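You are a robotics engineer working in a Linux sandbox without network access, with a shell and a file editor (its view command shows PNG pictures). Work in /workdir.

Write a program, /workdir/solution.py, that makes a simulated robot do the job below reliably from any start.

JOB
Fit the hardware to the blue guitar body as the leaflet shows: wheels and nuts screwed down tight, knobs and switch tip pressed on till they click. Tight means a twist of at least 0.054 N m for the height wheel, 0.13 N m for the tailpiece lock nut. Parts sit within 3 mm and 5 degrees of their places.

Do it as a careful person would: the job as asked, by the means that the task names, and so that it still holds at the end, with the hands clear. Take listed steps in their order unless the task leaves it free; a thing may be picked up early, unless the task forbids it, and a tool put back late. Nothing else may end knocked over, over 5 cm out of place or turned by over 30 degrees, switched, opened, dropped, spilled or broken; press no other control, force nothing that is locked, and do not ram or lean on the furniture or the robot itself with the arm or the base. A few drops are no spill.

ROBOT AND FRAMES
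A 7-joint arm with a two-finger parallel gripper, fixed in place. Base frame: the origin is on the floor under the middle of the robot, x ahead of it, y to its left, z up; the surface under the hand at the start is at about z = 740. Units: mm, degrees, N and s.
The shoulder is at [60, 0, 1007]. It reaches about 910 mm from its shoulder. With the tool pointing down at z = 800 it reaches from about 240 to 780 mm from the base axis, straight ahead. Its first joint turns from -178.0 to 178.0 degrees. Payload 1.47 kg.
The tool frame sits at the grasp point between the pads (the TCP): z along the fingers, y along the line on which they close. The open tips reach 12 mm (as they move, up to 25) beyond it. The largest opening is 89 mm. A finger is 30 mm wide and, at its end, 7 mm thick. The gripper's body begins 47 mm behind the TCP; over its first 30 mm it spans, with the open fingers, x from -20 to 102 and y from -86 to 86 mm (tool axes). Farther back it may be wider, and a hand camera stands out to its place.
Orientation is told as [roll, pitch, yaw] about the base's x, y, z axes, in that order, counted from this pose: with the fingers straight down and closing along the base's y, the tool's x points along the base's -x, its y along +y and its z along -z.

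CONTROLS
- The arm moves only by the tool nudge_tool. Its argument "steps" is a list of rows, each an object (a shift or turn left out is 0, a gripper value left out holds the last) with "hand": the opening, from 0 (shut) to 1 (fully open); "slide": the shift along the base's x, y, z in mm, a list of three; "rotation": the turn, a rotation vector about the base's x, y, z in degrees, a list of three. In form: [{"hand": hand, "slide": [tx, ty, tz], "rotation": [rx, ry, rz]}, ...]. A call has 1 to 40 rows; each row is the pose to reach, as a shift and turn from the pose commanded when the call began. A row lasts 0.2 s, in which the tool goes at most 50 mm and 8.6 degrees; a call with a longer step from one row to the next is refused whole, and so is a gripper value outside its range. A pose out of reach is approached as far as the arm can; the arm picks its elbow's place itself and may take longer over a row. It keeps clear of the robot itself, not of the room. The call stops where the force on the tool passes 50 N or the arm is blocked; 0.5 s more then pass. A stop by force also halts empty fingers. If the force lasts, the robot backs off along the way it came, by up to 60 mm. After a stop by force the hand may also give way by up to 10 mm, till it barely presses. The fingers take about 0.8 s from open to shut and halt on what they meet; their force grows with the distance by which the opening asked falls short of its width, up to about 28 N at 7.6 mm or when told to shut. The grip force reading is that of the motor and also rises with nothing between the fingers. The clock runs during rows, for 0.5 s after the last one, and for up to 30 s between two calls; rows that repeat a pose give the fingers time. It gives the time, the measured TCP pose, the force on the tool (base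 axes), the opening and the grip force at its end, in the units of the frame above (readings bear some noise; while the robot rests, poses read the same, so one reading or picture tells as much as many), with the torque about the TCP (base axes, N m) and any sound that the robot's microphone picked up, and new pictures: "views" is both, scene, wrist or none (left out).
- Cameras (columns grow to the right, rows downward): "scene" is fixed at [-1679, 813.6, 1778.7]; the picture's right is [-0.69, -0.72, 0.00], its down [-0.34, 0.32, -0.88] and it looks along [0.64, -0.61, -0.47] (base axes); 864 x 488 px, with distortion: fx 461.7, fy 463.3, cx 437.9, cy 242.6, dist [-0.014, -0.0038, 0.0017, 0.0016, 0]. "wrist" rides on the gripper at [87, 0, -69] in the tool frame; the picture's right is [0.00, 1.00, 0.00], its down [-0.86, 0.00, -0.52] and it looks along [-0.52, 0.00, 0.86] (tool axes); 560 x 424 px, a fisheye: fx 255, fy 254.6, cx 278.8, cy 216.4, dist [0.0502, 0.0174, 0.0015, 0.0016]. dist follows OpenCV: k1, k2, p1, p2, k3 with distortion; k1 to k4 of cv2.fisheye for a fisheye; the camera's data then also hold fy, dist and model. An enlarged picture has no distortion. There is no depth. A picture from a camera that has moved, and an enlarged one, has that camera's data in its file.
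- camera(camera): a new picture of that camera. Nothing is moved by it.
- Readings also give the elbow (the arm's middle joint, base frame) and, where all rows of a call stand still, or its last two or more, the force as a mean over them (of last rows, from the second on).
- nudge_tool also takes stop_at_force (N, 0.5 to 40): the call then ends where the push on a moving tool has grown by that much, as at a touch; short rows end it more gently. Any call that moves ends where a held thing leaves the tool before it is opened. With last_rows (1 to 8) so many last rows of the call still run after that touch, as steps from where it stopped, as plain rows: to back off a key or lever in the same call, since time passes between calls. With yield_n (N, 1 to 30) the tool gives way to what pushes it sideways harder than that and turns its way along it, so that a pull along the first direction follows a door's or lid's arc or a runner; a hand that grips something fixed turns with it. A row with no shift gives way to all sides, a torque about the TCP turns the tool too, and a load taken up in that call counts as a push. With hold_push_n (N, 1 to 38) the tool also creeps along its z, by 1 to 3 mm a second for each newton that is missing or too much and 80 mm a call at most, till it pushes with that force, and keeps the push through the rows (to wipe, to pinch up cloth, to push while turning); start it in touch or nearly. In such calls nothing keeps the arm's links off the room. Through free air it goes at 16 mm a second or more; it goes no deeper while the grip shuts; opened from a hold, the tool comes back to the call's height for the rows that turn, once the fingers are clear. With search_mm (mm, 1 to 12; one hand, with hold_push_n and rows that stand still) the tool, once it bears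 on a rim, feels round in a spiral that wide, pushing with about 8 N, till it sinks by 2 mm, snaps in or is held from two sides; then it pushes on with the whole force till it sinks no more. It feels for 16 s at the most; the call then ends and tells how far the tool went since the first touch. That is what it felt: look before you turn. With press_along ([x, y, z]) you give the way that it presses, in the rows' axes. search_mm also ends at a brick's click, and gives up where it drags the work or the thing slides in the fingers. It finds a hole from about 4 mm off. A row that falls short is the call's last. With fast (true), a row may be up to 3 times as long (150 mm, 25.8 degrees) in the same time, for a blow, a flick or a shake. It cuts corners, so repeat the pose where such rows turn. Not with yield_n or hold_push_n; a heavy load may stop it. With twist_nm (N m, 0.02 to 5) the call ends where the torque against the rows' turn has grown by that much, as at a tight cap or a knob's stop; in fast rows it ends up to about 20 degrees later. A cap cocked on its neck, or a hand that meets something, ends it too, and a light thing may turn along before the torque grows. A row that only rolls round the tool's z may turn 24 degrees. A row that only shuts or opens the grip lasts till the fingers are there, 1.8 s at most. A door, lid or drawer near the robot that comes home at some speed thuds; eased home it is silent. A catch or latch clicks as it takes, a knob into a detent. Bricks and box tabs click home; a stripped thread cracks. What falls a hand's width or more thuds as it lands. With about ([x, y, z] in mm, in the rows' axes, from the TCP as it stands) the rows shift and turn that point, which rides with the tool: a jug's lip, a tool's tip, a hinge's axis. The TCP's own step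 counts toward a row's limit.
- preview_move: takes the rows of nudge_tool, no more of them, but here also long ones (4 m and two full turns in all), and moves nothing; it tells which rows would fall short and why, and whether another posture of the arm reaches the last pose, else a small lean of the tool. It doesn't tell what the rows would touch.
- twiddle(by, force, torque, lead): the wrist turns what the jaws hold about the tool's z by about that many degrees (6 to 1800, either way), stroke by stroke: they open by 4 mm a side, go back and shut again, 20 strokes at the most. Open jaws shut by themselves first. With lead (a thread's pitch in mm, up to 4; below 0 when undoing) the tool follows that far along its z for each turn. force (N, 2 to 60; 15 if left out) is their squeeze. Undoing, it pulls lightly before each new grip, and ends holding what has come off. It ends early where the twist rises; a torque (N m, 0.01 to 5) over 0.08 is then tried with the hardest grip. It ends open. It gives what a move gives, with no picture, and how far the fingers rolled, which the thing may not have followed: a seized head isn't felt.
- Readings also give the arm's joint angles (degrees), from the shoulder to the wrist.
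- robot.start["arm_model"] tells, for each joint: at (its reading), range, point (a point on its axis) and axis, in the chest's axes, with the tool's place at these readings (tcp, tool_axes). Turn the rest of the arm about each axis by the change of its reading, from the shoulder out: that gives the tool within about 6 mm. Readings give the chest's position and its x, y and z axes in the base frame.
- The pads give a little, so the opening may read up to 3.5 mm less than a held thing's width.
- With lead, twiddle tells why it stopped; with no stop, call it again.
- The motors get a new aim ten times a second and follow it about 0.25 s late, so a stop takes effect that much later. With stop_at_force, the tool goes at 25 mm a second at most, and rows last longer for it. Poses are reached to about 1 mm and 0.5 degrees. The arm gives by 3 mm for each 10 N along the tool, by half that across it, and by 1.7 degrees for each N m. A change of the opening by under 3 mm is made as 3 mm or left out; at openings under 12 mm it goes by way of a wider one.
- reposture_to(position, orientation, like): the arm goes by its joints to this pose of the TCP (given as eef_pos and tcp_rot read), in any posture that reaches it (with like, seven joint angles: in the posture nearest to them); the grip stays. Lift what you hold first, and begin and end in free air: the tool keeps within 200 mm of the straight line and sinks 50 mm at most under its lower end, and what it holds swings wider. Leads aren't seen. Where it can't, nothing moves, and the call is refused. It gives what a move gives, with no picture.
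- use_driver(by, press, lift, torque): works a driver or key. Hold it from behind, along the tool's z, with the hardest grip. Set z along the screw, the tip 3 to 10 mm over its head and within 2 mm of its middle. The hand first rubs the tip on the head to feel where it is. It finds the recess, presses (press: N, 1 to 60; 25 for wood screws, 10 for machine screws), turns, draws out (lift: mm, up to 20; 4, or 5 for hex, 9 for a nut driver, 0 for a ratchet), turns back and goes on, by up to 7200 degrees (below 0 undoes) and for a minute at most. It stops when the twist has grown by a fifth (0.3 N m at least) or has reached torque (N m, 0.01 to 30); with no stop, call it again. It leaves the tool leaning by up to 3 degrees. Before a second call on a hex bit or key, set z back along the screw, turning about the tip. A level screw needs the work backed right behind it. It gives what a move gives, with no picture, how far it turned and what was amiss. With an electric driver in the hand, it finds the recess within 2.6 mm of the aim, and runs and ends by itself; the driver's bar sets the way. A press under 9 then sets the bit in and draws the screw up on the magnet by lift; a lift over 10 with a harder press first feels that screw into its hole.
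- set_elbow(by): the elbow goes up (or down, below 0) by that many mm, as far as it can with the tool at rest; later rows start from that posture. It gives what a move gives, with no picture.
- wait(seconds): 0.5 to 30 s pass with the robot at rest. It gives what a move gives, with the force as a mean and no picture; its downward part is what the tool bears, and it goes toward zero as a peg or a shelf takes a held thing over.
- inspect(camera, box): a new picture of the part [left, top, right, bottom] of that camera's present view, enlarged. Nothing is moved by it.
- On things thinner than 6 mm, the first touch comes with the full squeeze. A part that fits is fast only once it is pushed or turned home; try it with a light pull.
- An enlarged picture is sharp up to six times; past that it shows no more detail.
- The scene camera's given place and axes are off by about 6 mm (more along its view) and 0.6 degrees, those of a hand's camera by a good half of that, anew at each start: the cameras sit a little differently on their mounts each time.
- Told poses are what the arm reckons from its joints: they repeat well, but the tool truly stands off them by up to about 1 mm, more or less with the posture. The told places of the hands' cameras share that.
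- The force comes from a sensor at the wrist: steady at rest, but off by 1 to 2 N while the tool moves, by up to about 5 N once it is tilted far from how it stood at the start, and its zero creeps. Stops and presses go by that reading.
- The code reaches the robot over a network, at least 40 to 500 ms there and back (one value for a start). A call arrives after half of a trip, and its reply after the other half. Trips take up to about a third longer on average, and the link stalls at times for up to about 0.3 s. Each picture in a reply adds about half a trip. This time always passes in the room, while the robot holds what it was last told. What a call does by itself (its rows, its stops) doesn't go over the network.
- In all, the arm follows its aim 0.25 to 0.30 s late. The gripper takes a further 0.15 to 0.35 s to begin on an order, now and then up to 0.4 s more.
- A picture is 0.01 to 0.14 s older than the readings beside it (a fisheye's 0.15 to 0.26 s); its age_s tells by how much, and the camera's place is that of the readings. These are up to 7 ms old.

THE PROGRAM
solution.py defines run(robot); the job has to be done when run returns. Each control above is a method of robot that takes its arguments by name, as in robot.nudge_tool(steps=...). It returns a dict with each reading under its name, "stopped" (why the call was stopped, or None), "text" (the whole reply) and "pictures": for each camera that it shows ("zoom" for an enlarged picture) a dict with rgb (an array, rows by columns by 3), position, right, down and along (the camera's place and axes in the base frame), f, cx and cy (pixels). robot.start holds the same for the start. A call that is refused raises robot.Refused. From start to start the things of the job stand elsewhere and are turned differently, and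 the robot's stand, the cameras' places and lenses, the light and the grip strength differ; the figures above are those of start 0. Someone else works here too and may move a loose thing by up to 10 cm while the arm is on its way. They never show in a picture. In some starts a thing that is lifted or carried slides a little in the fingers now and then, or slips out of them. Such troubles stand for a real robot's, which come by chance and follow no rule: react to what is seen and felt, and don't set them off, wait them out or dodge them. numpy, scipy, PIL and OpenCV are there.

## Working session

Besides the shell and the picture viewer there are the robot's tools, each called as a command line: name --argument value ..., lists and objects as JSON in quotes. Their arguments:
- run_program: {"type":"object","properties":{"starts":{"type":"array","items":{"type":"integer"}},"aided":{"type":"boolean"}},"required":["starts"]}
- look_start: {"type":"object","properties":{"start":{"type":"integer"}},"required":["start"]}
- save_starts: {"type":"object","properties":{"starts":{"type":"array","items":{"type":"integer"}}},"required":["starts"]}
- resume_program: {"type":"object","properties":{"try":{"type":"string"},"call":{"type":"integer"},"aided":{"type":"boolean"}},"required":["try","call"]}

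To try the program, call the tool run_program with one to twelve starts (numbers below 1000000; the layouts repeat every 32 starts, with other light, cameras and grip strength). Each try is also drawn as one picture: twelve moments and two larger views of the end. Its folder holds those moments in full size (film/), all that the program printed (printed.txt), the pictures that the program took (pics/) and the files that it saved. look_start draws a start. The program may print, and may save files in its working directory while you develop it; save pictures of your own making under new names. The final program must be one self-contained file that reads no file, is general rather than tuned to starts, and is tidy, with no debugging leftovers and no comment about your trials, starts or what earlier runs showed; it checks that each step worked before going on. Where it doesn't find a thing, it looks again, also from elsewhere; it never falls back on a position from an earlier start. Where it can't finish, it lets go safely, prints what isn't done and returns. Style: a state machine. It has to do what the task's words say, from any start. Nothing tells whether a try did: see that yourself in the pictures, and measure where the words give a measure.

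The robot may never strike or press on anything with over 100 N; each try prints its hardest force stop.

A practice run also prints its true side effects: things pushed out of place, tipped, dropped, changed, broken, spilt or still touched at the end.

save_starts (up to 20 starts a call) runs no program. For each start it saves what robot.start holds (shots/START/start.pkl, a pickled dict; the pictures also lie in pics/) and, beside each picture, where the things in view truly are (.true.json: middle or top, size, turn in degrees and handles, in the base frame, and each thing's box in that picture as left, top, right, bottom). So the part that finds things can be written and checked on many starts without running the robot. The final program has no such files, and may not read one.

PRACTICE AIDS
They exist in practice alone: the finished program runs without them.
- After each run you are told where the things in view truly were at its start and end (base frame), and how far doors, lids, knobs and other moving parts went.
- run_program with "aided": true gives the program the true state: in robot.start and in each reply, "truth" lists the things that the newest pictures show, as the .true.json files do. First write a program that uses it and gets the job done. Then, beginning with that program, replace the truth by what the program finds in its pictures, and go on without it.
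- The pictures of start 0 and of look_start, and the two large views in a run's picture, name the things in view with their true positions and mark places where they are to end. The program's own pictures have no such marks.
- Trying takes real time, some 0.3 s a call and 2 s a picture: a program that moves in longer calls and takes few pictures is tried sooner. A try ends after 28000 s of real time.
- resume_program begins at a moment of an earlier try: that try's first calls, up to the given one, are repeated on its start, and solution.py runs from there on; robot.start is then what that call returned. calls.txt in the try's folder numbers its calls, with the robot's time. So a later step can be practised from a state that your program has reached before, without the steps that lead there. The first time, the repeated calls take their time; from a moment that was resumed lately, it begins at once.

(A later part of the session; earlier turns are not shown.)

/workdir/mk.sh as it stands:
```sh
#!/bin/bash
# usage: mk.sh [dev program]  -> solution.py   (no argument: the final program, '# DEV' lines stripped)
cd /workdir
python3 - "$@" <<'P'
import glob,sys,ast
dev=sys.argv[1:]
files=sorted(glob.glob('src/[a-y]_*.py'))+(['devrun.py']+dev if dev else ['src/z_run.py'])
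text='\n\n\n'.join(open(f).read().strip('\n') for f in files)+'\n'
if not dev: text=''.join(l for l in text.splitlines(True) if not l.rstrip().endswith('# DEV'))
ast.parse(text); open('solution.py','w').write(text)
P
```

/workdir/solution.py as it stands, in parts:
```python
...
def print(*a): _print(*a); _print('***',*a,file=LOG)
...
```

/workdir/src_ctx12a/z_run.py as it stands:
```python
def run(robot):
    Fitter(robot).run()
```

```bash
cd /workdir && cat t_rec.py | head -40; grep -n "def data" -A6 dev.py; ./mk.sh && cat > t_names.py <<'E'
import ast,builtins,symtable,collections,re
src=open('/workdir/solution.py').read(); top=symtable.symtable(src,'s','exec')
defined={s.get_name() for s in top.get_symbols() if s.is_assigned() or s.is_imported() or s.is_namespace()}
used=collections.Counter()
def walk(t):
    for s in t.get_symbols():
        if s.is_referenced() and (s.is_global() or t is top):
            used[s.get_name()]+=1
            if s.get_name() not in defined and not hasattr(builtins,s.get_name()): print('undefined',s.get_name(),t.get_name())
        if t.get_type()=='function' and s.is_local() and not s.is_referenced() and not s.is_parameter() and s.get_name()!='_' and not any(s.get_name() in [x.get_name() for x in c.get_symbols() if x.is_free()] for c in t.get_children()) and len(re.findall(r'\b'+s.get_name()+r'\b',src))<40: print('unused local',s.get_name(),t.get_name())
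    for c in t.get_children(): walk(c)
walk(top); print('unused',sorted(defined-set(used)))
tree=ast.parse(src); attrs=collections.Counter(n.attr for n in ast.walk(tree) if isinstance(n,ast.Attribute) and isinstance(n.ctx,ast.Load))
print('methods unused',[f.name for c in tree.body if isinstance(c,ast.ClassDef) for f in c.body if isinstance(f,ast.FunctionDef) and not attrs[f.name] and not f.name.startswith('__')])
print('attrs unused',{n.attr for n in ast.walk(tree) if isinstance(n,ast.Attribute) and isinstance(n.ctx,ast.Store) and not attrs[n.attr]})
print('long',[i+1 for i,l in enumerate(src.splitlines()) if len(l)>135],len(src.splitlines()))
E
python3 t_names.py; grep -n "#" solution.py | grep -v -- "-----" | cut -c1-170
```

```text
from t_blob import *
from multiprocessing import Pool
LOOSE=[AMBER_KNOB,NUT,SWITCH_TIP,WHEEL,SPACER,SWITCH_RING,GOLD_HUMBUCKER,BRIDGE,TAILPIECE,PICKUP_RING]
def one(run):
    cv2.setNumThreads(1)
    d,w,m=setup(run); rng=np.random.default_rng(0); out=[]
    for i,(name,c,y,tl) in enumerate(d['things']):
        views=[V(s,m) for s in d['shots'] if s['tag']==f'part{i}']
        if not views: continue
        k=KINDS[name]
        if k in (WHEEL,SPACER,PICKUP_RING,SWITCH_RING) or (len(sys.argv)>1 and k.round): continue
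        big=k.radius>25; t=time.time()
        spot=np.array(c,float)+[*rng.uniform(-1,1,2)*(12 if big else 5),0]
        res=recognise(w,views,spot,24 if big else 12,LOOSE[6:9]+[NUT] if big else LOOSE[:6])
        b=res[0]; p=b[3]; other=[r for r in res if r[3].kind is not p.kind][0]; alt=[r for r in res if r[3].kind is p.kind and angle(r[3].pose.axis,p.pose.axis)>25]
        tilt=angle(p.pose.axis,Z); ok=p.kind.edges_of==k.edges_of and (abs(tilt-tl)<6 or k is TAILPIECE and abs(180-tilt-tl)<6) and np.linalg.norm(p.centre-c)<3.5
        out.append(f"{'  ' if ok else 'XX'} {run[9:]:>2} {i:2} {name[:14]:14} T{tl:3} {p.kind.name[:9]:9} T{tilt:5.1f} d{np.linalg.norm(p.centre-c):4.1f} m{b[0]:5.0f} sh{b[1]:.2f} gap{b[2]:5.1f} w{warmth(p,views):5.2f} | {other[3].kind.name[:9]:9} {other[0]:4.0f} {other[1]:.2f} | alt {alt[0][0] if alt else 0:4.0f} | {time.time()-t:.1f}s")
    return out
if __name__=='__main__':
    with Pool(2) as P: R=sum(P.map(one,RUNS),[])
    open('/tmp/rec.txt','w').write('\n'.join(R)+'\n')
    print('\n'.join(r for r in R if r.startswith('XX'))); print(len(R))
22:def data(run):
23-    f=sorted(glob.glob(f'/workdir/runs/{run}/data.pkl' if 'start' in run else f'/workdir/runs/{run}*/data.pkl'))[-1]
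24-    d=pickle.load(open(f,'rb'))
25-    fs=sorted((p for p in glob.glob(os.path.dirname(f)+'/pics/*.png') if 'scene' not in p and ('zoom' in p or os.path.basename(p).startswith('000') or int(os.path.basename(f.split('/runs/')[1][:3]))<30)),key=lambda f:int(os.path.basename(f).split('_')[0]))
26-    class Lazy(dict):
27-        def __getitem__(s,k): return np.array(Image.open(dict.__getitem__(s,'file')).convert('RGB')) if k=='rgb' else dict.__getitem__(s,k)
28-    if d['shots'][0]['rgb'] is None: d['shots']=[Lazy(s,file=p) for s,p in zip(d['shots'],fs)]
unused local outward swept_edges
unused local path hull
unused local normals hull
unused local tip finger_edges
unused local y finger_edges
unused local faces finger_edges
unused local start send
unused local lack travel
unused local sweeps resting_axes
unused local rise slopes_near
unused local outline search
unused local across pinches
unused local cost pinches
unused local cost staging_grasp
unused local spot staging_pose
unused local short restage
unused local top press
unused ['POST', 'POT', 'STUD', 'block', 'run']
methods unused ['survey', 'next_step', 'plan', 'make_room', 'pick', 'hover', 'insert', 'screw', 'press', 'check', 'recover', 'give_up']
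attrs unused {'squeeze'}
long [1382, 1386, 1450, 1680, 1744, 1765] 2318
394:# Places on the body: from the middle of its top, towards the tail and away from the knobs.
478:# Kinds of the same shape; kinds that are the same either way up; kinds that may lie so low that the fingers go to the ground.
501:# In the leaflet's order.
515:# The work board's stands: place, the parts that wait on them, and the stand itself.
1116:# A humbucker's edges alone make up some of those of a pickup ring round it; the ring has to show a greater share.
1480:# Where a part's waist may lie on the pads, from the middle of the finger tips: anywhere, the switch tip's, a flat ring's.
1486:# A pickup ring's walls: middle, thickness, and how far along them the fingers may sit.
```

```bash
cd /workdir/src; cat mk.sh; wc -l *.py; grep -n "squeeze" *.py | head -30; grep -n "def make_room" -A45 m_fit.py z_run.py k_plan.py | head -120
```

```text
    93 a_geom.py
    96 b_shape.py
   189 c_vision.py
   160 d_parts.py
   250 e_arm.py
   157 f_world.py
    89 g_eyes.py
    77 h_body.py
   176 i_find.py
   186 j_scout.py
   319 k_plan.py
   544 m_fit.py
     2 z_run.py
  2338 total
e_arm.py:98:        self.opening, self.squeeze = reply["gripper_width"], reply["finger_force"]
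e_arm.py:247:        note("pull", slack, self.torque[2], twists, self.squeeze)  # DEV
m_fit.py:186:    def make_room(self):
m_fit.py-187-        """Takes the nearest loose part away from one that the hand cannot get at."""
m_fit.py-188-        target = self.part
m_fit.py-189-        others = [part for part in self.world.parts if part is not target and not part.fitted and part.kind is not SWITCH_TIP]
m_fit.py-190-        for part in sorted(others, key=lambda part: plan_distance(part.centre, target.centre)):
m_fit.py-191-            if plan_distance(part.centre, target.centre) < part.kind.radius + target.kind.radius + 60:
m_fit.py-192-                self.part = self.scout.locate(part)
m_fit.py-193-                self.grasp = self.part and self.planner().staging_grasp()
m_fit.py-194-                if self.grasp:
m_fit.py-195-                    self.misses.append(None)
m_fit.py-196-                    return State.PICK
m_fit.py-197-        self.part = target
m_fit.py-198-        raise Trouble(f"there is no room to take the {target.kind.name}")
m_fit.py-199-
m_fit.py-200-    def shove(self):
m_fit.py-201-        """Pushes a part over, or away from what keeps the fingers from it."""
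m_fit.py-202-        tool, shift, opening = self.push
m_fit.py-203-        travel(self.arm, self.world.relief(), tool.shifted(-way_in(tool.R) * STANDOFF), opening)
m_fit.py-204-        if self.descend(tool, 3) < 2:
m_fit.py-205-            self.arm.feel(shift, 5, 1.5)
m_fit.py-206-            self.arm.feel(-unit(shift) * 2, 5)
m_fit.py-207-            self.part.pose = self.part.pose.shifted(0.6 * (self.arm.tool.p - tool.p) * [1, 1, 0])
m_fit.py-208-        self.draw_back()
m_fit.py-209-        self.part.fresh = False
m_fit.py-210-        return State.LOCATE
m_fit.py-211-
m_fit.py-212-    def pick(self):
m_fit.py-213-        arm, part, grasp, kind = self.arm, self.part, self.grasp, self.part.kind
m_fit.py-214-        self.shunned.append(grasp.tool)
m_fit.py-215-        travel(arm, self.world.relief(), grasp.tool.shifted(-way_in(grasp.tool.R) * STANDOFF), grasp.opening)
m_fit.py-216-        if self.has_moved(self.eyes.shoot(ball(part.centre, kind.radius + 10))):
m_fit.py-217-            del self.shunned[-1], self.misses[-1]
m_fit.py-218-            part.fresh = False
m_fit.py-219-            return State.LOCATE
m_fit.py-220-        to_ground = 2.5 * (hand_clearance(self.world.ground(), grasp.tool, grasp.opening, 0) < 1.2 and kind in LOW_KINDS)
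m_fit.py-221-        short = self.descend(grasp.tool.shifted(-Z * to_ground), 2.5)
m_fit.py-222-        if short > 0.6 and not arm.stopped:
m_fit.py-223-            arm.feel(way_in(grasp.tool.R) * short, 2.5)
m_fit.py-224-        elif short > 1.8 + to_ground:
m_fit.py-225-            raise Trouble(f"the fingers met something on their way to the {kind.name}")
m_fit.py-226-        note("short", short, (grasp.tool.p - arm.tool.p) @ way_in(grasp.tool.R), end="")  # DEV
m_fit.py-227-        note("ground", hand_clearance(self.world.ground(), arm.tool, arm.opening, 0), arm.stopped is not None) if to_ground else None  # DEV
m_fit.py-228-        before = arm.tool  # DEV
m_fit.py-229-        arm.grip(0)
m_fit.py-230-        held = arm.tool.inverse() @ grasp.tool @ grasp.held
m_fit.py-231-        self.grasp = grasp._replace(held=held.shifted(Y * (grasp.held @ (Z * kind.waist) - held @ (Z * kind.waist))))cat: mk.sh: No such file or directory
```

```bash
cd /workdir; ls; cat mk.sh; cat src/m_fit.py
```

```text
base.py
cal1.py
cal2.py
cal3.py
cal4.py
cal5.py
cal6.py
dev.py
devck.py
devrun.py
devs.py
devv.py
e1.py
e10.py
e11.py
e2.py
e3.py
e4.py
e5.py
e6.py
e7.py
e8.py
e9.py
ed.py
layouts.json
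lg
lg2
mech.py
mk.sh
mount12.npy
p_close.py
p_collect.py
p_full.py
p_m0.py
p_m1.py
p_res.py
p_survey.py
pics
pr
py
runs
shots
solution.py
src
src_ctx10
src_ctx11a
src_ctx11b
src_ctx12a
src_ctx6
src_ctx7
src_ctx8
src_ctx9
st.py
start0
t_205.py
t_205b.py
t_236.py
t_az.py
t_blob.py
t_cal.py
t_chk.py
t_d.py
t_flip.py
t_flip2.py
t_hand.py
t_j.py
t_k.py
t_leaf.py
t_leaf2.py
t_list.py
t_mc.py
t_mc2.py
t_model.py
t_names.py
t_ov.py
t_over.py
t_plan.py
t_rec.py
t_ring.py
t_show.py
t_tip.py
t_why.py
t_x.py
t_zone.py
t_zone2.py
x1.npy
x3.pkl
x_205.py
x_drag.py
x_drop.py
x_flip.py
x_odd.py
x_ring.py
x_t1.py
x_t2.py
x_tangle.py
x_tight.py
x_tip.py
x_wheel.py
#!/bin/bash
# usage: mk.sh [dev program]  -> solution.py   (no argument: the final program, '# DEV' lines stripped)
cd /workdir
python3 - "$@" <<'P'
import glob,sys,ast
dev=sys.argv[1:]
files=sorted(glob.glob('src/[a-y]_*.py'))+(['devrun.py']+dev if dev else ['src/z_run.py'])
text='\n\n\n'.join(open(f).read().strip('\n') for f in files)+'\n'
if not dev: text=''.join(l for l in text.splitlines(True) if not l.rstrip().endswith('# DEV'))
ast.parse(text); open('solution.py','w').write(text)
P
# ---------------------------------------------------------------- the job, as a state machine

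ATTEMPTS = 16
HOVER_HEIGHT = 32.0
POKES = [(0, 0), (-1.1, 0), (1.1, 0), (-0.5, -1), (0.5, 1), (-0.5, 1), (0.5, -1), (-2.2, 0), (2.2, 0)]


class State(enum.Enum):
    FIND_BODY = enum.auto()
    TRUE_CAMERA = enum.auto()
    SURVEY = enum.auto()
    NEXT_STEP = enum.auto()
    LOCATE = enum.auto()
    SEARCH = enum.auto()
    PLAN = enum.auto()
    MAKE_ROOM = enum.auto()
    SHOVE = enum.auto()
    PICK = enum.auto()
    RESTAGE = enum.auto()
    HOVER = enum.auto()
    INSERT = enum.auto()
    SCREW = enum.auto()
    PRESS = enum.auto()
    CHECK = enum.auto()
    INSPECT = enum.auto()
    RECOVER = enum.auto()
    GIVE_UP = enum.auto()
    DONE = enum.auto()


class Fitter:
    """Each state has a method of its name, which does that state's work and gives the next state."""

    def __init__(self, robot):
        self.robot, self.arm = robot, Arm(robot)
        self.eyes = Eyes(robot, self.arm)
        self.scout = Scout(robot, self.arm, self.eyes)
        self.placed, self.attempts = {}, collections.Counter()
        self.step = self.part = self.grasp = self.push = self.place = self.failed = self.last_seen = self.doubted = None
        self.shunned, self.misses, self.holding, self.clicks = [], [], False, 0
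        self.unchecked = [step for step in STEPS if step.kind in (BRIDGE, PICKUP_RING, SWITCH_RING)]

    def run(self, state=State.FIND_BODY):
        while state is not State.DONE:
            log(self, state)  # DEV
            try:
                state = getattr(self, state.name.lower())()
            except (Trouble, self.robot.Refused) as trouble:
                print(f"Trouble in {state.name}: {trouble}")
                self.attempts[self.step] += 1
                self.failed = self.failed if state is State.RECOVER else state
                spent = self.attempts[self.step] > ATTEMPTS
                state = State.DONE if state is State.GIVE_UP else State.GIVE_UP if spent else State.RECOVER
        for step in STEPS:
            if step not in self.placed:
                print(f"Not done: the {step.kind.name} at {step.at} on the body")

    # ------------------------------------------------------------ helpers

    @property
    def world(self):
        return self.scout.world

    def planner(self, margin=1):
        return Planner(self.arm, self.eyes, self.world, self.part, self.step, self.shunned, margin)

    def loose(self, kind):
        return [part for part in self.world.parts if part.kind is kind and not part.fitted]

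    def jaws_full(self):
        """Whether the jaws are as wide as the part; a thin one may sit between the finger ends, just beyond the pads."""
        return self.grasp.width - (7 if self.part.kind is SWITCH_RING else 4) < self.arm.opening < self.grasp.width + 2.5

    def foot_height(self):
        """The height of the held part's foot over the body."""
        return self.world.body.local((self.arm.tool @ self.grasp.held).p)[2]

    def tool_for(self, height, aside=(0, 0), twist=0.0):
        """The tool's pose with the held part at a height over its place, shifted along the jaws' width and their line."""
        place = self.world.body @ Pose((*self.place.p[:2], height), turn(Z, twist) @ self.place.R)
        tool = place @ self.grasp.held.inverse()
        line = unit(tool.R[:, 1] * [1, 1, 0])
        return tool.shifted(aside[0] * np.cross(Z, line) + aside[1] * line)

    def carry(self, tool):
        """Takes the held part to a pose of the tool; from near the bench's edge it goes inward first."""
        board, relief, load = self.world.board, self.world.relief([self.part]), self.grasp.held @ self.part.kind.hull
        room = board.local((self.arm.tool @ load).mean(0))[1] - BENCH_FRONT
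        if room < 50:
            travel(self.arm, relief, self.arm.aim.shifted(board.R[:, 1] * (70 - room)), load=load, land=False)
        travel(self.arm, relief, tool, load=load)
        if not self.jaws_full():
            raise Trouble(f"the {self.part.kind.name} has left the jaws")

    def let_go(self, spare):
        """Opens the jaws by some millimetres and draws the hand back."""
        arm = self.arm
        self.part.pose, self.part.fresh, self.holding = arm.tool @ self.grasp.held, False, False
        arm.grip(min(self.grasp.width + spare, FULL_OPENING))
        self.draw_back()

    def draw_back(self):
        if self.arm.feel(-way_in(self.arm.tool.R) * STANDOFF, 12, 2.5):
            raise Trouble(f"the hand did not come away freely ({self.arm.stopped})")

    def descend(self, tool, force):
        """Goes straight to a pose, slowly at the end. Tells how far short of it a touch has left the tool."""
        arm, way = self.arm, way_in(tool.R)
        if (tool.p - arm.aim.p) @ way < 4 or not arm.feel(tool.p - 3 * way - arm.aim.p, force, 1.5):
            arm.feel(tool.p - arm.aim.p, force, 0.5)
        return (tool.p - arm.tool.p) @ way

    def beneath(self):
        """The humbucker that the present part is to go round, if it is a pickup ring."""
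        return next((part for step, part in self.placed.items() if self.step.kind is PICKUP_RING and step.at == self.step.at), None)

    # ------------------------------------------------------------ getting to know the bench

    def find_body(self):
        self.scout.find_body()
        return State.TRUE_CAMERA

    def true_camera(self):
        self.scout.true_camera()
        return State.SURVEY

    def survey(self):
        self.scout.find_leaflet()
        self.world.parts = self.world.parts_on_stands()
        for zones in (NEAR_ZONES, FAR_ZONES):
            if self.scout.search(zones, False, {step.kind for step in STEPS}):
                break
        return State.NEXT_STEP

    def next_step(self):
        todo = [step for step in STEPS if step not in self.placed]
        if not todo:
            return State.INSPECT
        self.step, self.part, self.shunned, self.misses = todo[0], None, [], []
        return State.LOCATE

    def locate(self):
        choices = self.loose(self.step.kind)
        if self.part not in choices:
            self.part = max(choices, key=lambda part: part.pose.axis[2], default=None)
        if self.part is not None and not self.part.fresh:
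            self.last_seen = self.part.centre
            self.part = self.scout.locate(self.part)
        return State.PLAN if self.part else State.SEARCH

    def search(self):
        """Looks for a missing part where it was last seen, then on its stand, then everywhere."""
        world, kind = self.world, self.step.kind
        if self.last_seen is not None:
            self.scout.search([tuple(world.board.local(self.last_seen)[:2])], True, [kind])
        self.scout.look_at_stands(kind)
        if world.missing([kind]):
            self.scout.search(NEAR_ZONES + FAR_ZONES, True, [kind])
        if not self.loose(kind):
            self.attempts[self.step] += ATTEMPTS // 3
            raise Trouble(f"no {kind.name} is to be seen")
        return State.LOCATE

    # ------------------------------------------------------------ taking a part

    def plan(self):
        """Chooses the first way to deal with the part that is open. A way that has been missed twice goes to the back."""
        self.attempts[self.step] += 1
        if self.attempts[self.step] > ATTEMPTS:
            return State.GIVE_UP
        rest = self.rest_of_step()
        if rest:
            return rest
        roomy, tight = self.planner(), self.planner(0)
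        ways = [roomy.direct_grasp, roomy.topple, roomy.staging_grasp, roomy.wall_grasp, roomy.shove,
                tight.direct_grasp, tight.staging_grasp, tight.wall_grasp, tight.shove]
        for way in sorted(range(len(ways)), key=lambda way: self.misses.count(way) // 2):
            choice = ways[way]()
            if choice:
                self.misses.append(way)
                note("way", way)  # DEV
                self.grasp, self.push = (choice, None) if isinstance(choice, Grasp) else (None, choice)
                return State.PICK if self.grasp else State.SHOVE
        return State.MAKE_ROOM

    def make_room(self):
        """Takes the nearest loose part away from one that the hand cannot get at."""
        target = self.part
        others = [part for part in self.world.parts if part is not target and not part.fitted and part.kind is not SWITCH_TIP]
        for part in sorted(others, key=lambda part: plan_distance(part.centre, target.centre)):
            if plan_distance(part.centre, target.centre) < part.kind.radius + target.kind.radius + 60:
                self.part = self.scout.locate(part)
                self.grasp = self.part and self.planner().staging_grasp()
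                if self.grasp:
                    self.misses.append(None)
                    return State.PICK
        self.part = target
        raise Trouble(f"there is no room to take the {target.kind.name}")

    def shove(self):
        """Pushes a part over, or away from what keeps the fingers from it."""
        tool, shift, opening = self.push
        travel(self.arm, self.world.relief(), tool.shifted(-way_in(tool.R) * STANDOFF), opening)
        if self.descend(tool, 3) < 2:
            self.arm.feel(shift, 5, 1.5)
            self.arm.feel(-unit(shift) * 2, 5)
            self.part.pose = self.part.pose.shifted(0.6 * (self.arm.tool.p - tool.p) * [1, 1, 0])
        self.draw_back()
        self.part.fresh = False
        return State.LOCATE

    def pick(self):
        arm, part, grasp, kind = self.arm, self.part, self.grasp, self.part.kind
        self.shunned.append(grasp.tool)
        travel(arm, self.world.relief(), grasp.tool.shifted(-way_in(grasp.tool.R) * STANDOFF), grasp.opening)
        if self.has_moved(self.eyes.shoot(ball(part.centre, kind.radius + 10))):
            del self.shunned[-1], self.misses[-1]
            part.fresh = False
            return State.LOCATE
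        to_ground = 2.5 * (hand_clearance(self.world.ground(), grasp.tool, grasp.opening, 0) < 1.2 and kind in LOW_KINDS)
        short = self.descend(grasp.tool.shifted(-Z * to_ground), 2.5)
        if short > 0.6 and not arm.stopped:
            arm.feel(way_in(grasp.tool.R) * short, 2.5)
        elif short > 1.8 + to_ground:
            raise Trouble(f"the fingers met something on their way to the {kind.name}")
        note("short", short, (grasp.tool.p - arm.tool.p) @ way_in(grasp.tool.R), end="")  # DEV
        note("ground", hand_clearance(self.world.ground(), arm.tool, arm.opening, 0), arm.stopped is not None) if to_ground else None  # DEV
        before = arm.tool  # DEV
        arm.grip(0)
        held = arm.tool.inverse() @ grasp.tool @ grasp.held
        self.grasp = grasp._replace(held=held.shifted(Y * (grasp.held @ (Z * kind.waist) - held @ (Z * kind.waist))))
        note("gripped", arm.opening, "of", grasp.width, "F", arm.force, "lean", angle(grasp.tool.axis, -Z), "moved", arm.tool.p - before.p)  # DEV
        if not self.jaws_full():
            raise Trouble(f"the jaws shut to {arm.opening:.1f} mm, not to the width of the {kind.name}")
        self.holding, self.clicks = True, arm.clicks
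        self.draw_back()
        self.misses = []
        return State.HOVER if grasp.direct else State.RESTAGE

    def has_moved(self, view):
        """Whether a view shows that the part is no longer where the grasp was planned for it."""
        part = self.part
        hidden = behind(self.world.relief([part], pins=False))
        seen, share = follow(part.kind.edges, part.pose, view, 6, (2, 2, 0.05, 0.05, 0.05, 2), hidden)
        length = match(part.kind, part.pose, [view], hidden)[1]
        note("before grasp", seen.p - part.pose.p, share, length)  # DEV
        confirmed = self.doubted is not None and np.linalg.norm(self.doubted - part.centre) < 1.5
        self.doubted = part.centre
        return not confirmed and length > 2 * part.kind.radius and (share < 0.35 or np.linalg.norm(seen.p - part.pose.p) > 1.5)

    def restage(self):
        """Sets the held part down on a free place of the board, to take it again in a better way."""
        kind = self.part.kind
        tool = self.grasp.direct and self.planner().staging_pose(self.grasp) or self.grasp.refuge
        self.carry(tool.shifted(-way_in(tool.R) * STANDOFF))
        short = self.descend(tool.shifted(way_in(tool.R) * 0.7), 2.5)
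        note("set down short", short, "lean", angle(tool.axis, -Z), "T", angle((tool @ self.grasp.held).axis, Z), self.world.board.local(tool.p))  # DEV
        self.let_go(9)
        pose = self.part.pose
        if pose.axis[2] > 0.6:
            pose = pose.turned(swing(pose.axis, Z), self.part.centre)
        self.part.pose = pose.shifted(Z * (self.world.board.p[2] - (pose @ kind.hull)[:, 2].min()))
        return State.LOCATE

    # ------------------------------------------------------------ fitting it

    def hover(self):
        """Holds the part over its place, and sees just where the two are. A slanting hand needs two views for that."""
        kind = self.part.kind
        for afresh in (False, True):
            if afresh:
                self.scout.follow_body()
            self.place = self.planner().hold_at(self.grasp)
            if self.place is None:
                return State.RESTAGE
            spot = self.world.body @ (*self.step.at, 0)
            top = self.world.relief([self.part]).at(spot, 5) - spot[2]
            height, views = max(HOVER_HEIGHT, top + 8 + kind.half[0] * kind.round), []
            place = ball(spot + Z * top / 2, kind.radius + 12)
            if abs(self.grasp.held.axis[2]) < 0.95:
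                self.carry(self.tool_for(height + 75, (-70 if kind is SWITCH_RING else 0, 0)))
                views.append(self.eyes.shoot(place))
            self.carry(self.tool_for(height))
            views.append(self.eyes.shoot(np.vstack([ball(self.arm.tool @ self.grasp.held @ kind.middle, kind.radius + 6), place])))
            if not self.sight_part(views[-1]) and self.attempts[self.step] < 4 and kind is not SWITCH_RING:
                return State.RESTAGE
            if self.sight_place(views) or afresh:
                return State.INSERT

    def sight_part(self, view):
        """Corrects the pose of the part in the jaws. Tells whether that is well known now.

        Seen at a slant, a part that sits higher looks like one that sits farther away: each gets its share.
        """
        kind = self.part.kind
        expected, line = view.tool @ self.grasp.held, unit(view.tool.R[:, 1] * [1, 1, 0])
        axes, steepness = np.column_stack([np.cross(line, Z), line, Z]), unit(view.camera.p - expected.p)[2]
        slack = (*((0.05, 1.5, 1.5) if steepness < 0.45 else (1.5, 1.5, 0.05)), 0.3, 0.3, 0.01 if kind.round else 1)
        seen, share = follow(kind.edges, expected, view, 5, slack, behind(), axes)
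        off = axes.T @ (seen.p - expected.p)
        dev_in_hand(self, view, expected, seen, share, axes)  # DEV
        if share < 0.35:
            return False
        shift = axes @ ((0.35 * off[0], off[1], 0.5 * off[0]) if 0.45 <= steepness < 0.92 else off)
        self.grasp = self.grasp._replace(held=view.tool.inverse() @ Pose(expected.p + shift, expected.R if kind.round else seen.R))
        return np.linalg.norm(off) < 2.8

    def sight_place(self, views):
        """Corrects the body's pose by what shows round the place. Tells whether that was about as expected."""
        world, under, kind = self.world, self.beneath(), self.part.kind
        frame = world.body @ Pose((*self.step.at, 0))
        if under:
            edges = under.kind.edges.placed(frame.inverse() @ under.pose)
            hidden = behind(world.relief([self.part, under], pins=False))
        else:
            edges = EXACT_EDGES.placed(frame.inverse() @ world.body)
            edges = Edges(edges.rows[plan_distance(edges.point, np.zeros(3)) < kind.radius + 12])
            hidden = behind(world.relief([self.part], pins=False), held=Part(kind, self.grasp.held))
        seen, share = follow(edges, frame, views[0], 4, (1, 1, 0.01, 0.01, 0.01, 0.2), hidden)
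        if len(views) > 1:
            seen = fit_pose(edges, seen, views, (1.2, 0.8, 0.5, 0.5), (1, 1, 1, 0.01, 0.01, 0.01), hidden)
        note("place", views[0].tool.R.T @ (seen.p - frame.p), share, agreement(edges, seen, views, hidden)[1])  # DEV
        good = share > 0.4 and plan_distance(seen.p, frame.p) < 2.5
        if good:
            world.move_body(seen.shifted(Z * (frame.p - seen.p)) @ frame.inverse() @ world.body)
        if under:
            lying = world.body.inverse() @ under.pose
            self.place = Pose(lying.p, turn(Z, wrap(2 * bearing(lying.R[:, 0])) / 2) @ self.place.R)
        return good

    def poke(self, aside, height):
        """Lowers the part from a height, twisting it if it is round and meets a rim. Tells how low its foot came."""
        arm, step = self.arm, self.step
        twist = TWIST if step.kind.round else 0
        start = self.tool_for(height, aside, -twist / 2)
        if arm.tool.p[2] < start.p[2]:
            arm.reach(Pose([*arm.tool.p[:2], start.p[2]], arm.aim.R))
        arm.reach(Pose([*start.p[:2], arm.tool.p[2]], start.R))
        note("poke", aside, "off", (hand_axes(yaw_and_lean(arm.tool.R)[0]).T @ ((arm.tool @ self.grasp.held).p - self.world.body @ self.place.p))[:2], end="")  # DEV
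        self.descend(self.tool_for(step.caught - 0.8, aside, -twist / 2), 3)
        note("touch", self.foot_height(), arm.force, end="")  # DEV
        for way in (1, -1):
            before = self.foot_height()
            if before < step.caught:
                break
            arm.feel(-Z * min(3, before - step.caught + 2), 8, 0.4, way * twist, (arm.tool @ self.grasp.held).p)
            note("push", self.foot_height(), arm.force, end="")  # DEV
            if self.foot_height() > before - 0.5:
                break
        note("")  # DEV
        return self.foot_height()

    def insert(self):
        """Gets the part onto its pin or into its rim, and lowers it as far as the hand has room."""
        arm, step = self.arm, self.step
        heights, free_force = [], arm.force[2]
        for aside in POKES:
            heights.append(self.poke(aside, max(heights, default=step.clear) + 2))
            if heights[-1] < step.caught or not self.jaws_full():
                break
        else:
            if min(heights) > np.median(heights) - 1 or self.poke(POKES[np.argmin(heights)], max(heights) + 2) > min(heights) + 0.6:
                raise Trouble(f"the {step.kind.name} does not go onto its place")
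        if not self.jaws_full():
            raise Trouble(f"the {step.kind.name} has left the jaws")
        relief, spare = self.world.relief([self.part]), 9 if step.kind is SWITCH_TIP else 4.5
        drops = np.arange(0, self.foot_height() - step.home + 1, 0.5)
        clear = [hand_clearance(relief, arm.aim.shifted(-Z * drop), self.grasp.width + spare) > 0.3 for drop in drops]
        room = drops[np.logical_and.accumulate(clear)].max(initial=0)
        if room > 0.5:
            self.descend(arm.aim.shifted(-Z * room), float(np.clip(5 + free_force - arm.force[2], 2, 5)))
        note("lowered", self.foot_height(), "room", room, arm.force)  # DEV
        if step.snug and self.foot_height() < step.snug - 2:
            raise Trouble(f"the {step.kind.name} has gone down beside its pin")
        if step.kind is SWITCH_TIP and len(heights) > 1 and self.attempts[step] < ATTEMPTS / 2:
            view = self.eyes.shoot(ball(arm.tool @ self.grasp.held @ step.kind.middle, 20))
            if not self.sight_part(view) or self.foot_height() > step.caught + 0.7:
                raise Trouble("the switch tip has given way in the jaws")
        self.part.fitted, axes = True, (arm.tool @ self.grasp.held).R
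        if step.lead:
            self.holding = False
        else:
            self.let_go(spare)
        self.part.pose = Pose(self.world.body @ (*self.place.p[:2], step.snug or step.home), axes)
        return State.SCREW if step.lead else State.PRESS if step.clicks else State.CHECK

    def screw(self):
        """Turns the part down its thread, and pulls it till it holds against more than its torque."""
        arm, step, body, part, kind = self.arm, self.step, self.world.body, self.part, self.part.kind
        width, axes = 2 * kind.half[0], hand_axes(arm.azimuth(part.centre))
        height = max(body.local(part.pose.p)[2], step.home)

        def at(foot):
            return Pose(body @ (*step.at, foot + max(kind.tips, 1.3) + tip_reach(width)) - axes @ self.eyes.grip_offset, axes)

        arm.grip(width + 8)
        if np.linalg.norm(arm.tool.p - at(height).p) > 5:
            travel(arm, self.world.relief(), at(height + STANDOFF))
            if self.descend(at(height), 3) > 2:
                raise Trouble(f"the fingers met something on their way to the {kind.name}")
        arm.move(at(height))
        for _ in range(7):
            turns = np.clip((height - step.home) / step.lead + 0.5, 1, 3)
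            lead = np.clip((height - step.home) / turns, 0.02, step.lead)
            rolled = arm.twiddle(by=float(360 * turns), lead=float(lead), force=15, torque=step.torque + 0.03)
            note("twiddle", turns, height, arm.stopped, rolled, arm.joints[6])  # DEV
            if arm.opening < width:
                raise Trouble(f"the {kind.name} is not between the jaws")
            height = max(height - lead * rolled / 360, step.home)
            part.pose, at_end = body @ Pose((*step.at, height)), arm.stopped or height < step.home + 0.1
            arm.move(at(height))
            dev_yaw(self) if at_end else None  # DEV
            part.fast = bool(at_end) and arm.pull_tight() > step.torque + 0.015
            dev_yaw(self) if at_end else None  # DEV
            if part.fast:
                self.draw_back()
                return State.CHECK
        raise Trouble(f"the {kind.name} does not come tight")

    def press(self):
        """Presses the part home from above with the finger tips, harder each time till it clicks."""
        arm, step, part, relief = self.arm, self.step, self.part, self.world.relief([self.part])
        foot = self.world.body.local(part.pose.p)[2]
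        opening = 0 if step.kind is SWITCH_TIP else 6
        top = self.world.body @ (*step.at, foot + step.kind.height + tip_reach(opening))
        tools = [Pose(top - R @ self.eyes.grip_offset, R) for R in map(hand_axes, range(0, 360, 30))]
        tool = min(tools, key=lambda tool: abs(arm.roll_of(tool)) + 1000 * (hand_clearance(relief, tool, opening) < 5))
        travel(arm, self.world.relief(), tool.shifted(Z * 15), opening)
        lowest = tool.p[2] + step.home - foot - 2.5
        self.descend(Pose([*tool.p[:2], lowest - 1.5], tool.R), 2.5)
        note("press touch", self.world.body.local(arm.tool.p)[2] - tip_reach(opening) - step.kind.height)  # DEV
        for force in (20, 29, 38) if arm.tool.p[2] > lowest else ():
            arm.feel(-Z * (force / 3 + 8), force, 0.5)
            note("press", force, self.world.body.local(arm.tool.p)[2] - tip_reach(opening) - step.kind.height, arm.force, arm.clicks - self.clicks)  # DEV
            part.fast, is_gone = arm.clicks > self.clicks, arm.tool.p[2] < lowest
            arm.move(tool.shifted(Z), stride=3)
            if part.fast or is_gone:
                break
        if part.fast:
            part.pose = Pose(self.world.body @ (*step.at, step.home), part.pose.R)
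        self.draw_back()
        return State.CHECK

    def rest_of_step(self):
        """The state that carries the step on if the part, as it has been seen, is on its place; or else None."""
        step, part, body = self.step, self.part, self.world.body
        off = body.local(part.pose.p) - (*step.at, step.home)
        askew = 0 if part.kind.round else abs(wrap(2 * bearing(body.R.T @ part.pose.R[:, 0])) / 2)
        caught = -3 < off[2] < (step.caught - step.home + 0.5 if step.snug else 2.2)
        note("seat", off, angle(part.pose.axis, Z), askew) if np.linalg.norm(off) < 30 else None  # DEV
        part.fitted = np.hypot(*off[:2]) < 2.4 and max(angle(part.pose.axis, Z), askew) < 4 and caught
        if not part.fitted:
            return None
        if step.snug and not (part.fast and off[2] < 2.2):
            return State.SCREW if step.lead else State.PRESS
        self.placed[step] = part
        return State.NEXT_STEP

    def check(self):
        """Looks whether the part sits at its place; if it does not seem to, the body may have moved.

        A part that has clicked or come tight counts as fitted unless it is seen to stand too high.
        """
        world, part, kind = self.world, self.part, self.part.kind
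        self.attempts[self.step] += 1
        if self.attempts[self.step] > ATTEMPTS:
            return State.GIVE_UP
        self.placed.pop(self.step, None)
        self.arm.grip(FULL_OPENING)
        for afresh in (False, True):
            if afresh:
                self.scout.follow_body()
            views = self.scout.views_round(part.centre, kind.radius + 13, [part])
            hidden, expected = behind(world.relief([part], pins=False)), part.pose
            fits = [fit_pose(kind.edges, expected.shifted(Z * up), views, (2, 2, 1.2, 1.2, 0.7, 0.5, 0.5), (2, 2, 2, 3, 3, 3), hidden)
                    for up in (0, 3, 6)]
            share, part.pose = max(((match(kind, fit, views, hidden)[0], fit) for fit in fits), key=lambda fit: fit[0])
            note("check", share, len(views), end="")  # DEV
            OVER.append((len(SHOTS) - 1, kind.name, part.pose.p, part.pose.R))  # DEV
            rest = share > (RING_SHARE if self.beneath() else 0.42) and self.rest_of_step()
            if rest:
                return rest
            part.pose, part.fitted = expected, True
        if part.fast:
            self.placed[self.step] = part
            return State.NEXT_STEP
        print(f"The {kind.name} does not sit at its place")
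        part.fitted = part.fresh = False
        return State.LOCATE

    def inspect(self):
        """At the end, checks once more each part that nothing holds down."""
        if not self.unchecked:
            return State.DONE
        self.step = self.unchecked.pop(0)
        self.part, self.shunned, self.misses = self.placed[self.step], [], []
        return State.CHECK

    # ------------------------------------------------------------ when something has gone wrong

    def free_hand(self):
        """Takes the hand away from whatever it is near. What does not come along freely is let go where it is."""
        arm, part = self.arm, self.part
        if self.holding and (self.failed is State.PICK or not self.jaws_full()):
            pose, self.holding = arm.tool @ self.grasp.held, False
            part.pose = pose.shifted(Z * (self.world.ground().at(pose.p) - (pose @ part.kind.hull)[:, 2].min()))
        if self.failed in (State.PICK, State.SCREW):
            arm.grip(self.grasp.opening if self.failed is State.PICK else 2 * part.kind.half[0] + 8)
        if self.world is None or hand_clearance(self.world.relief(), arm.tool, arm.opening, 8) < 0.7 * STANDOFF:
            try:
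                self.draw_back()
            except Trouble:
                if not self.holding:
                    raise
                self.let_go(6)
        arm.untangle()

    def recover(self):
        """Picks the work up again from what the hand holds once it is free."""
        part = self.part
        self.free_hand()
        if self.failed in (State.FIND_BODY, State.TRUE_CAMERA):
            return State.FIND_BODY
        if self.failed is State.SURVEY:
            return State.SURVEY
        if self.holding:
            part.fitted = False
            return State.HOVER if part.kind is SWITCH_RING else State.RESTAGE
        if part is not None:
            part.fresh = False
        return State.CHECK if part is not None and part.fitted else State.LOCATE

    def give_up(self):
        """Sets down what the hand holds, on a free place or else right below it, and takes the hand away."""
        arm = self.arm
        for _ in range(3):
            with contextlib.suppress(Trouble, self.robot.Refused):
                self.free_hand()
                if self.holding:
                    self.restage()
                break
        if self.holding and self.descend(Pose([*arm.aim.p[:2], self.world.bench], arm.aim.R), 3) > 2:
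            self.let_go(9)
        return State.DONE
```

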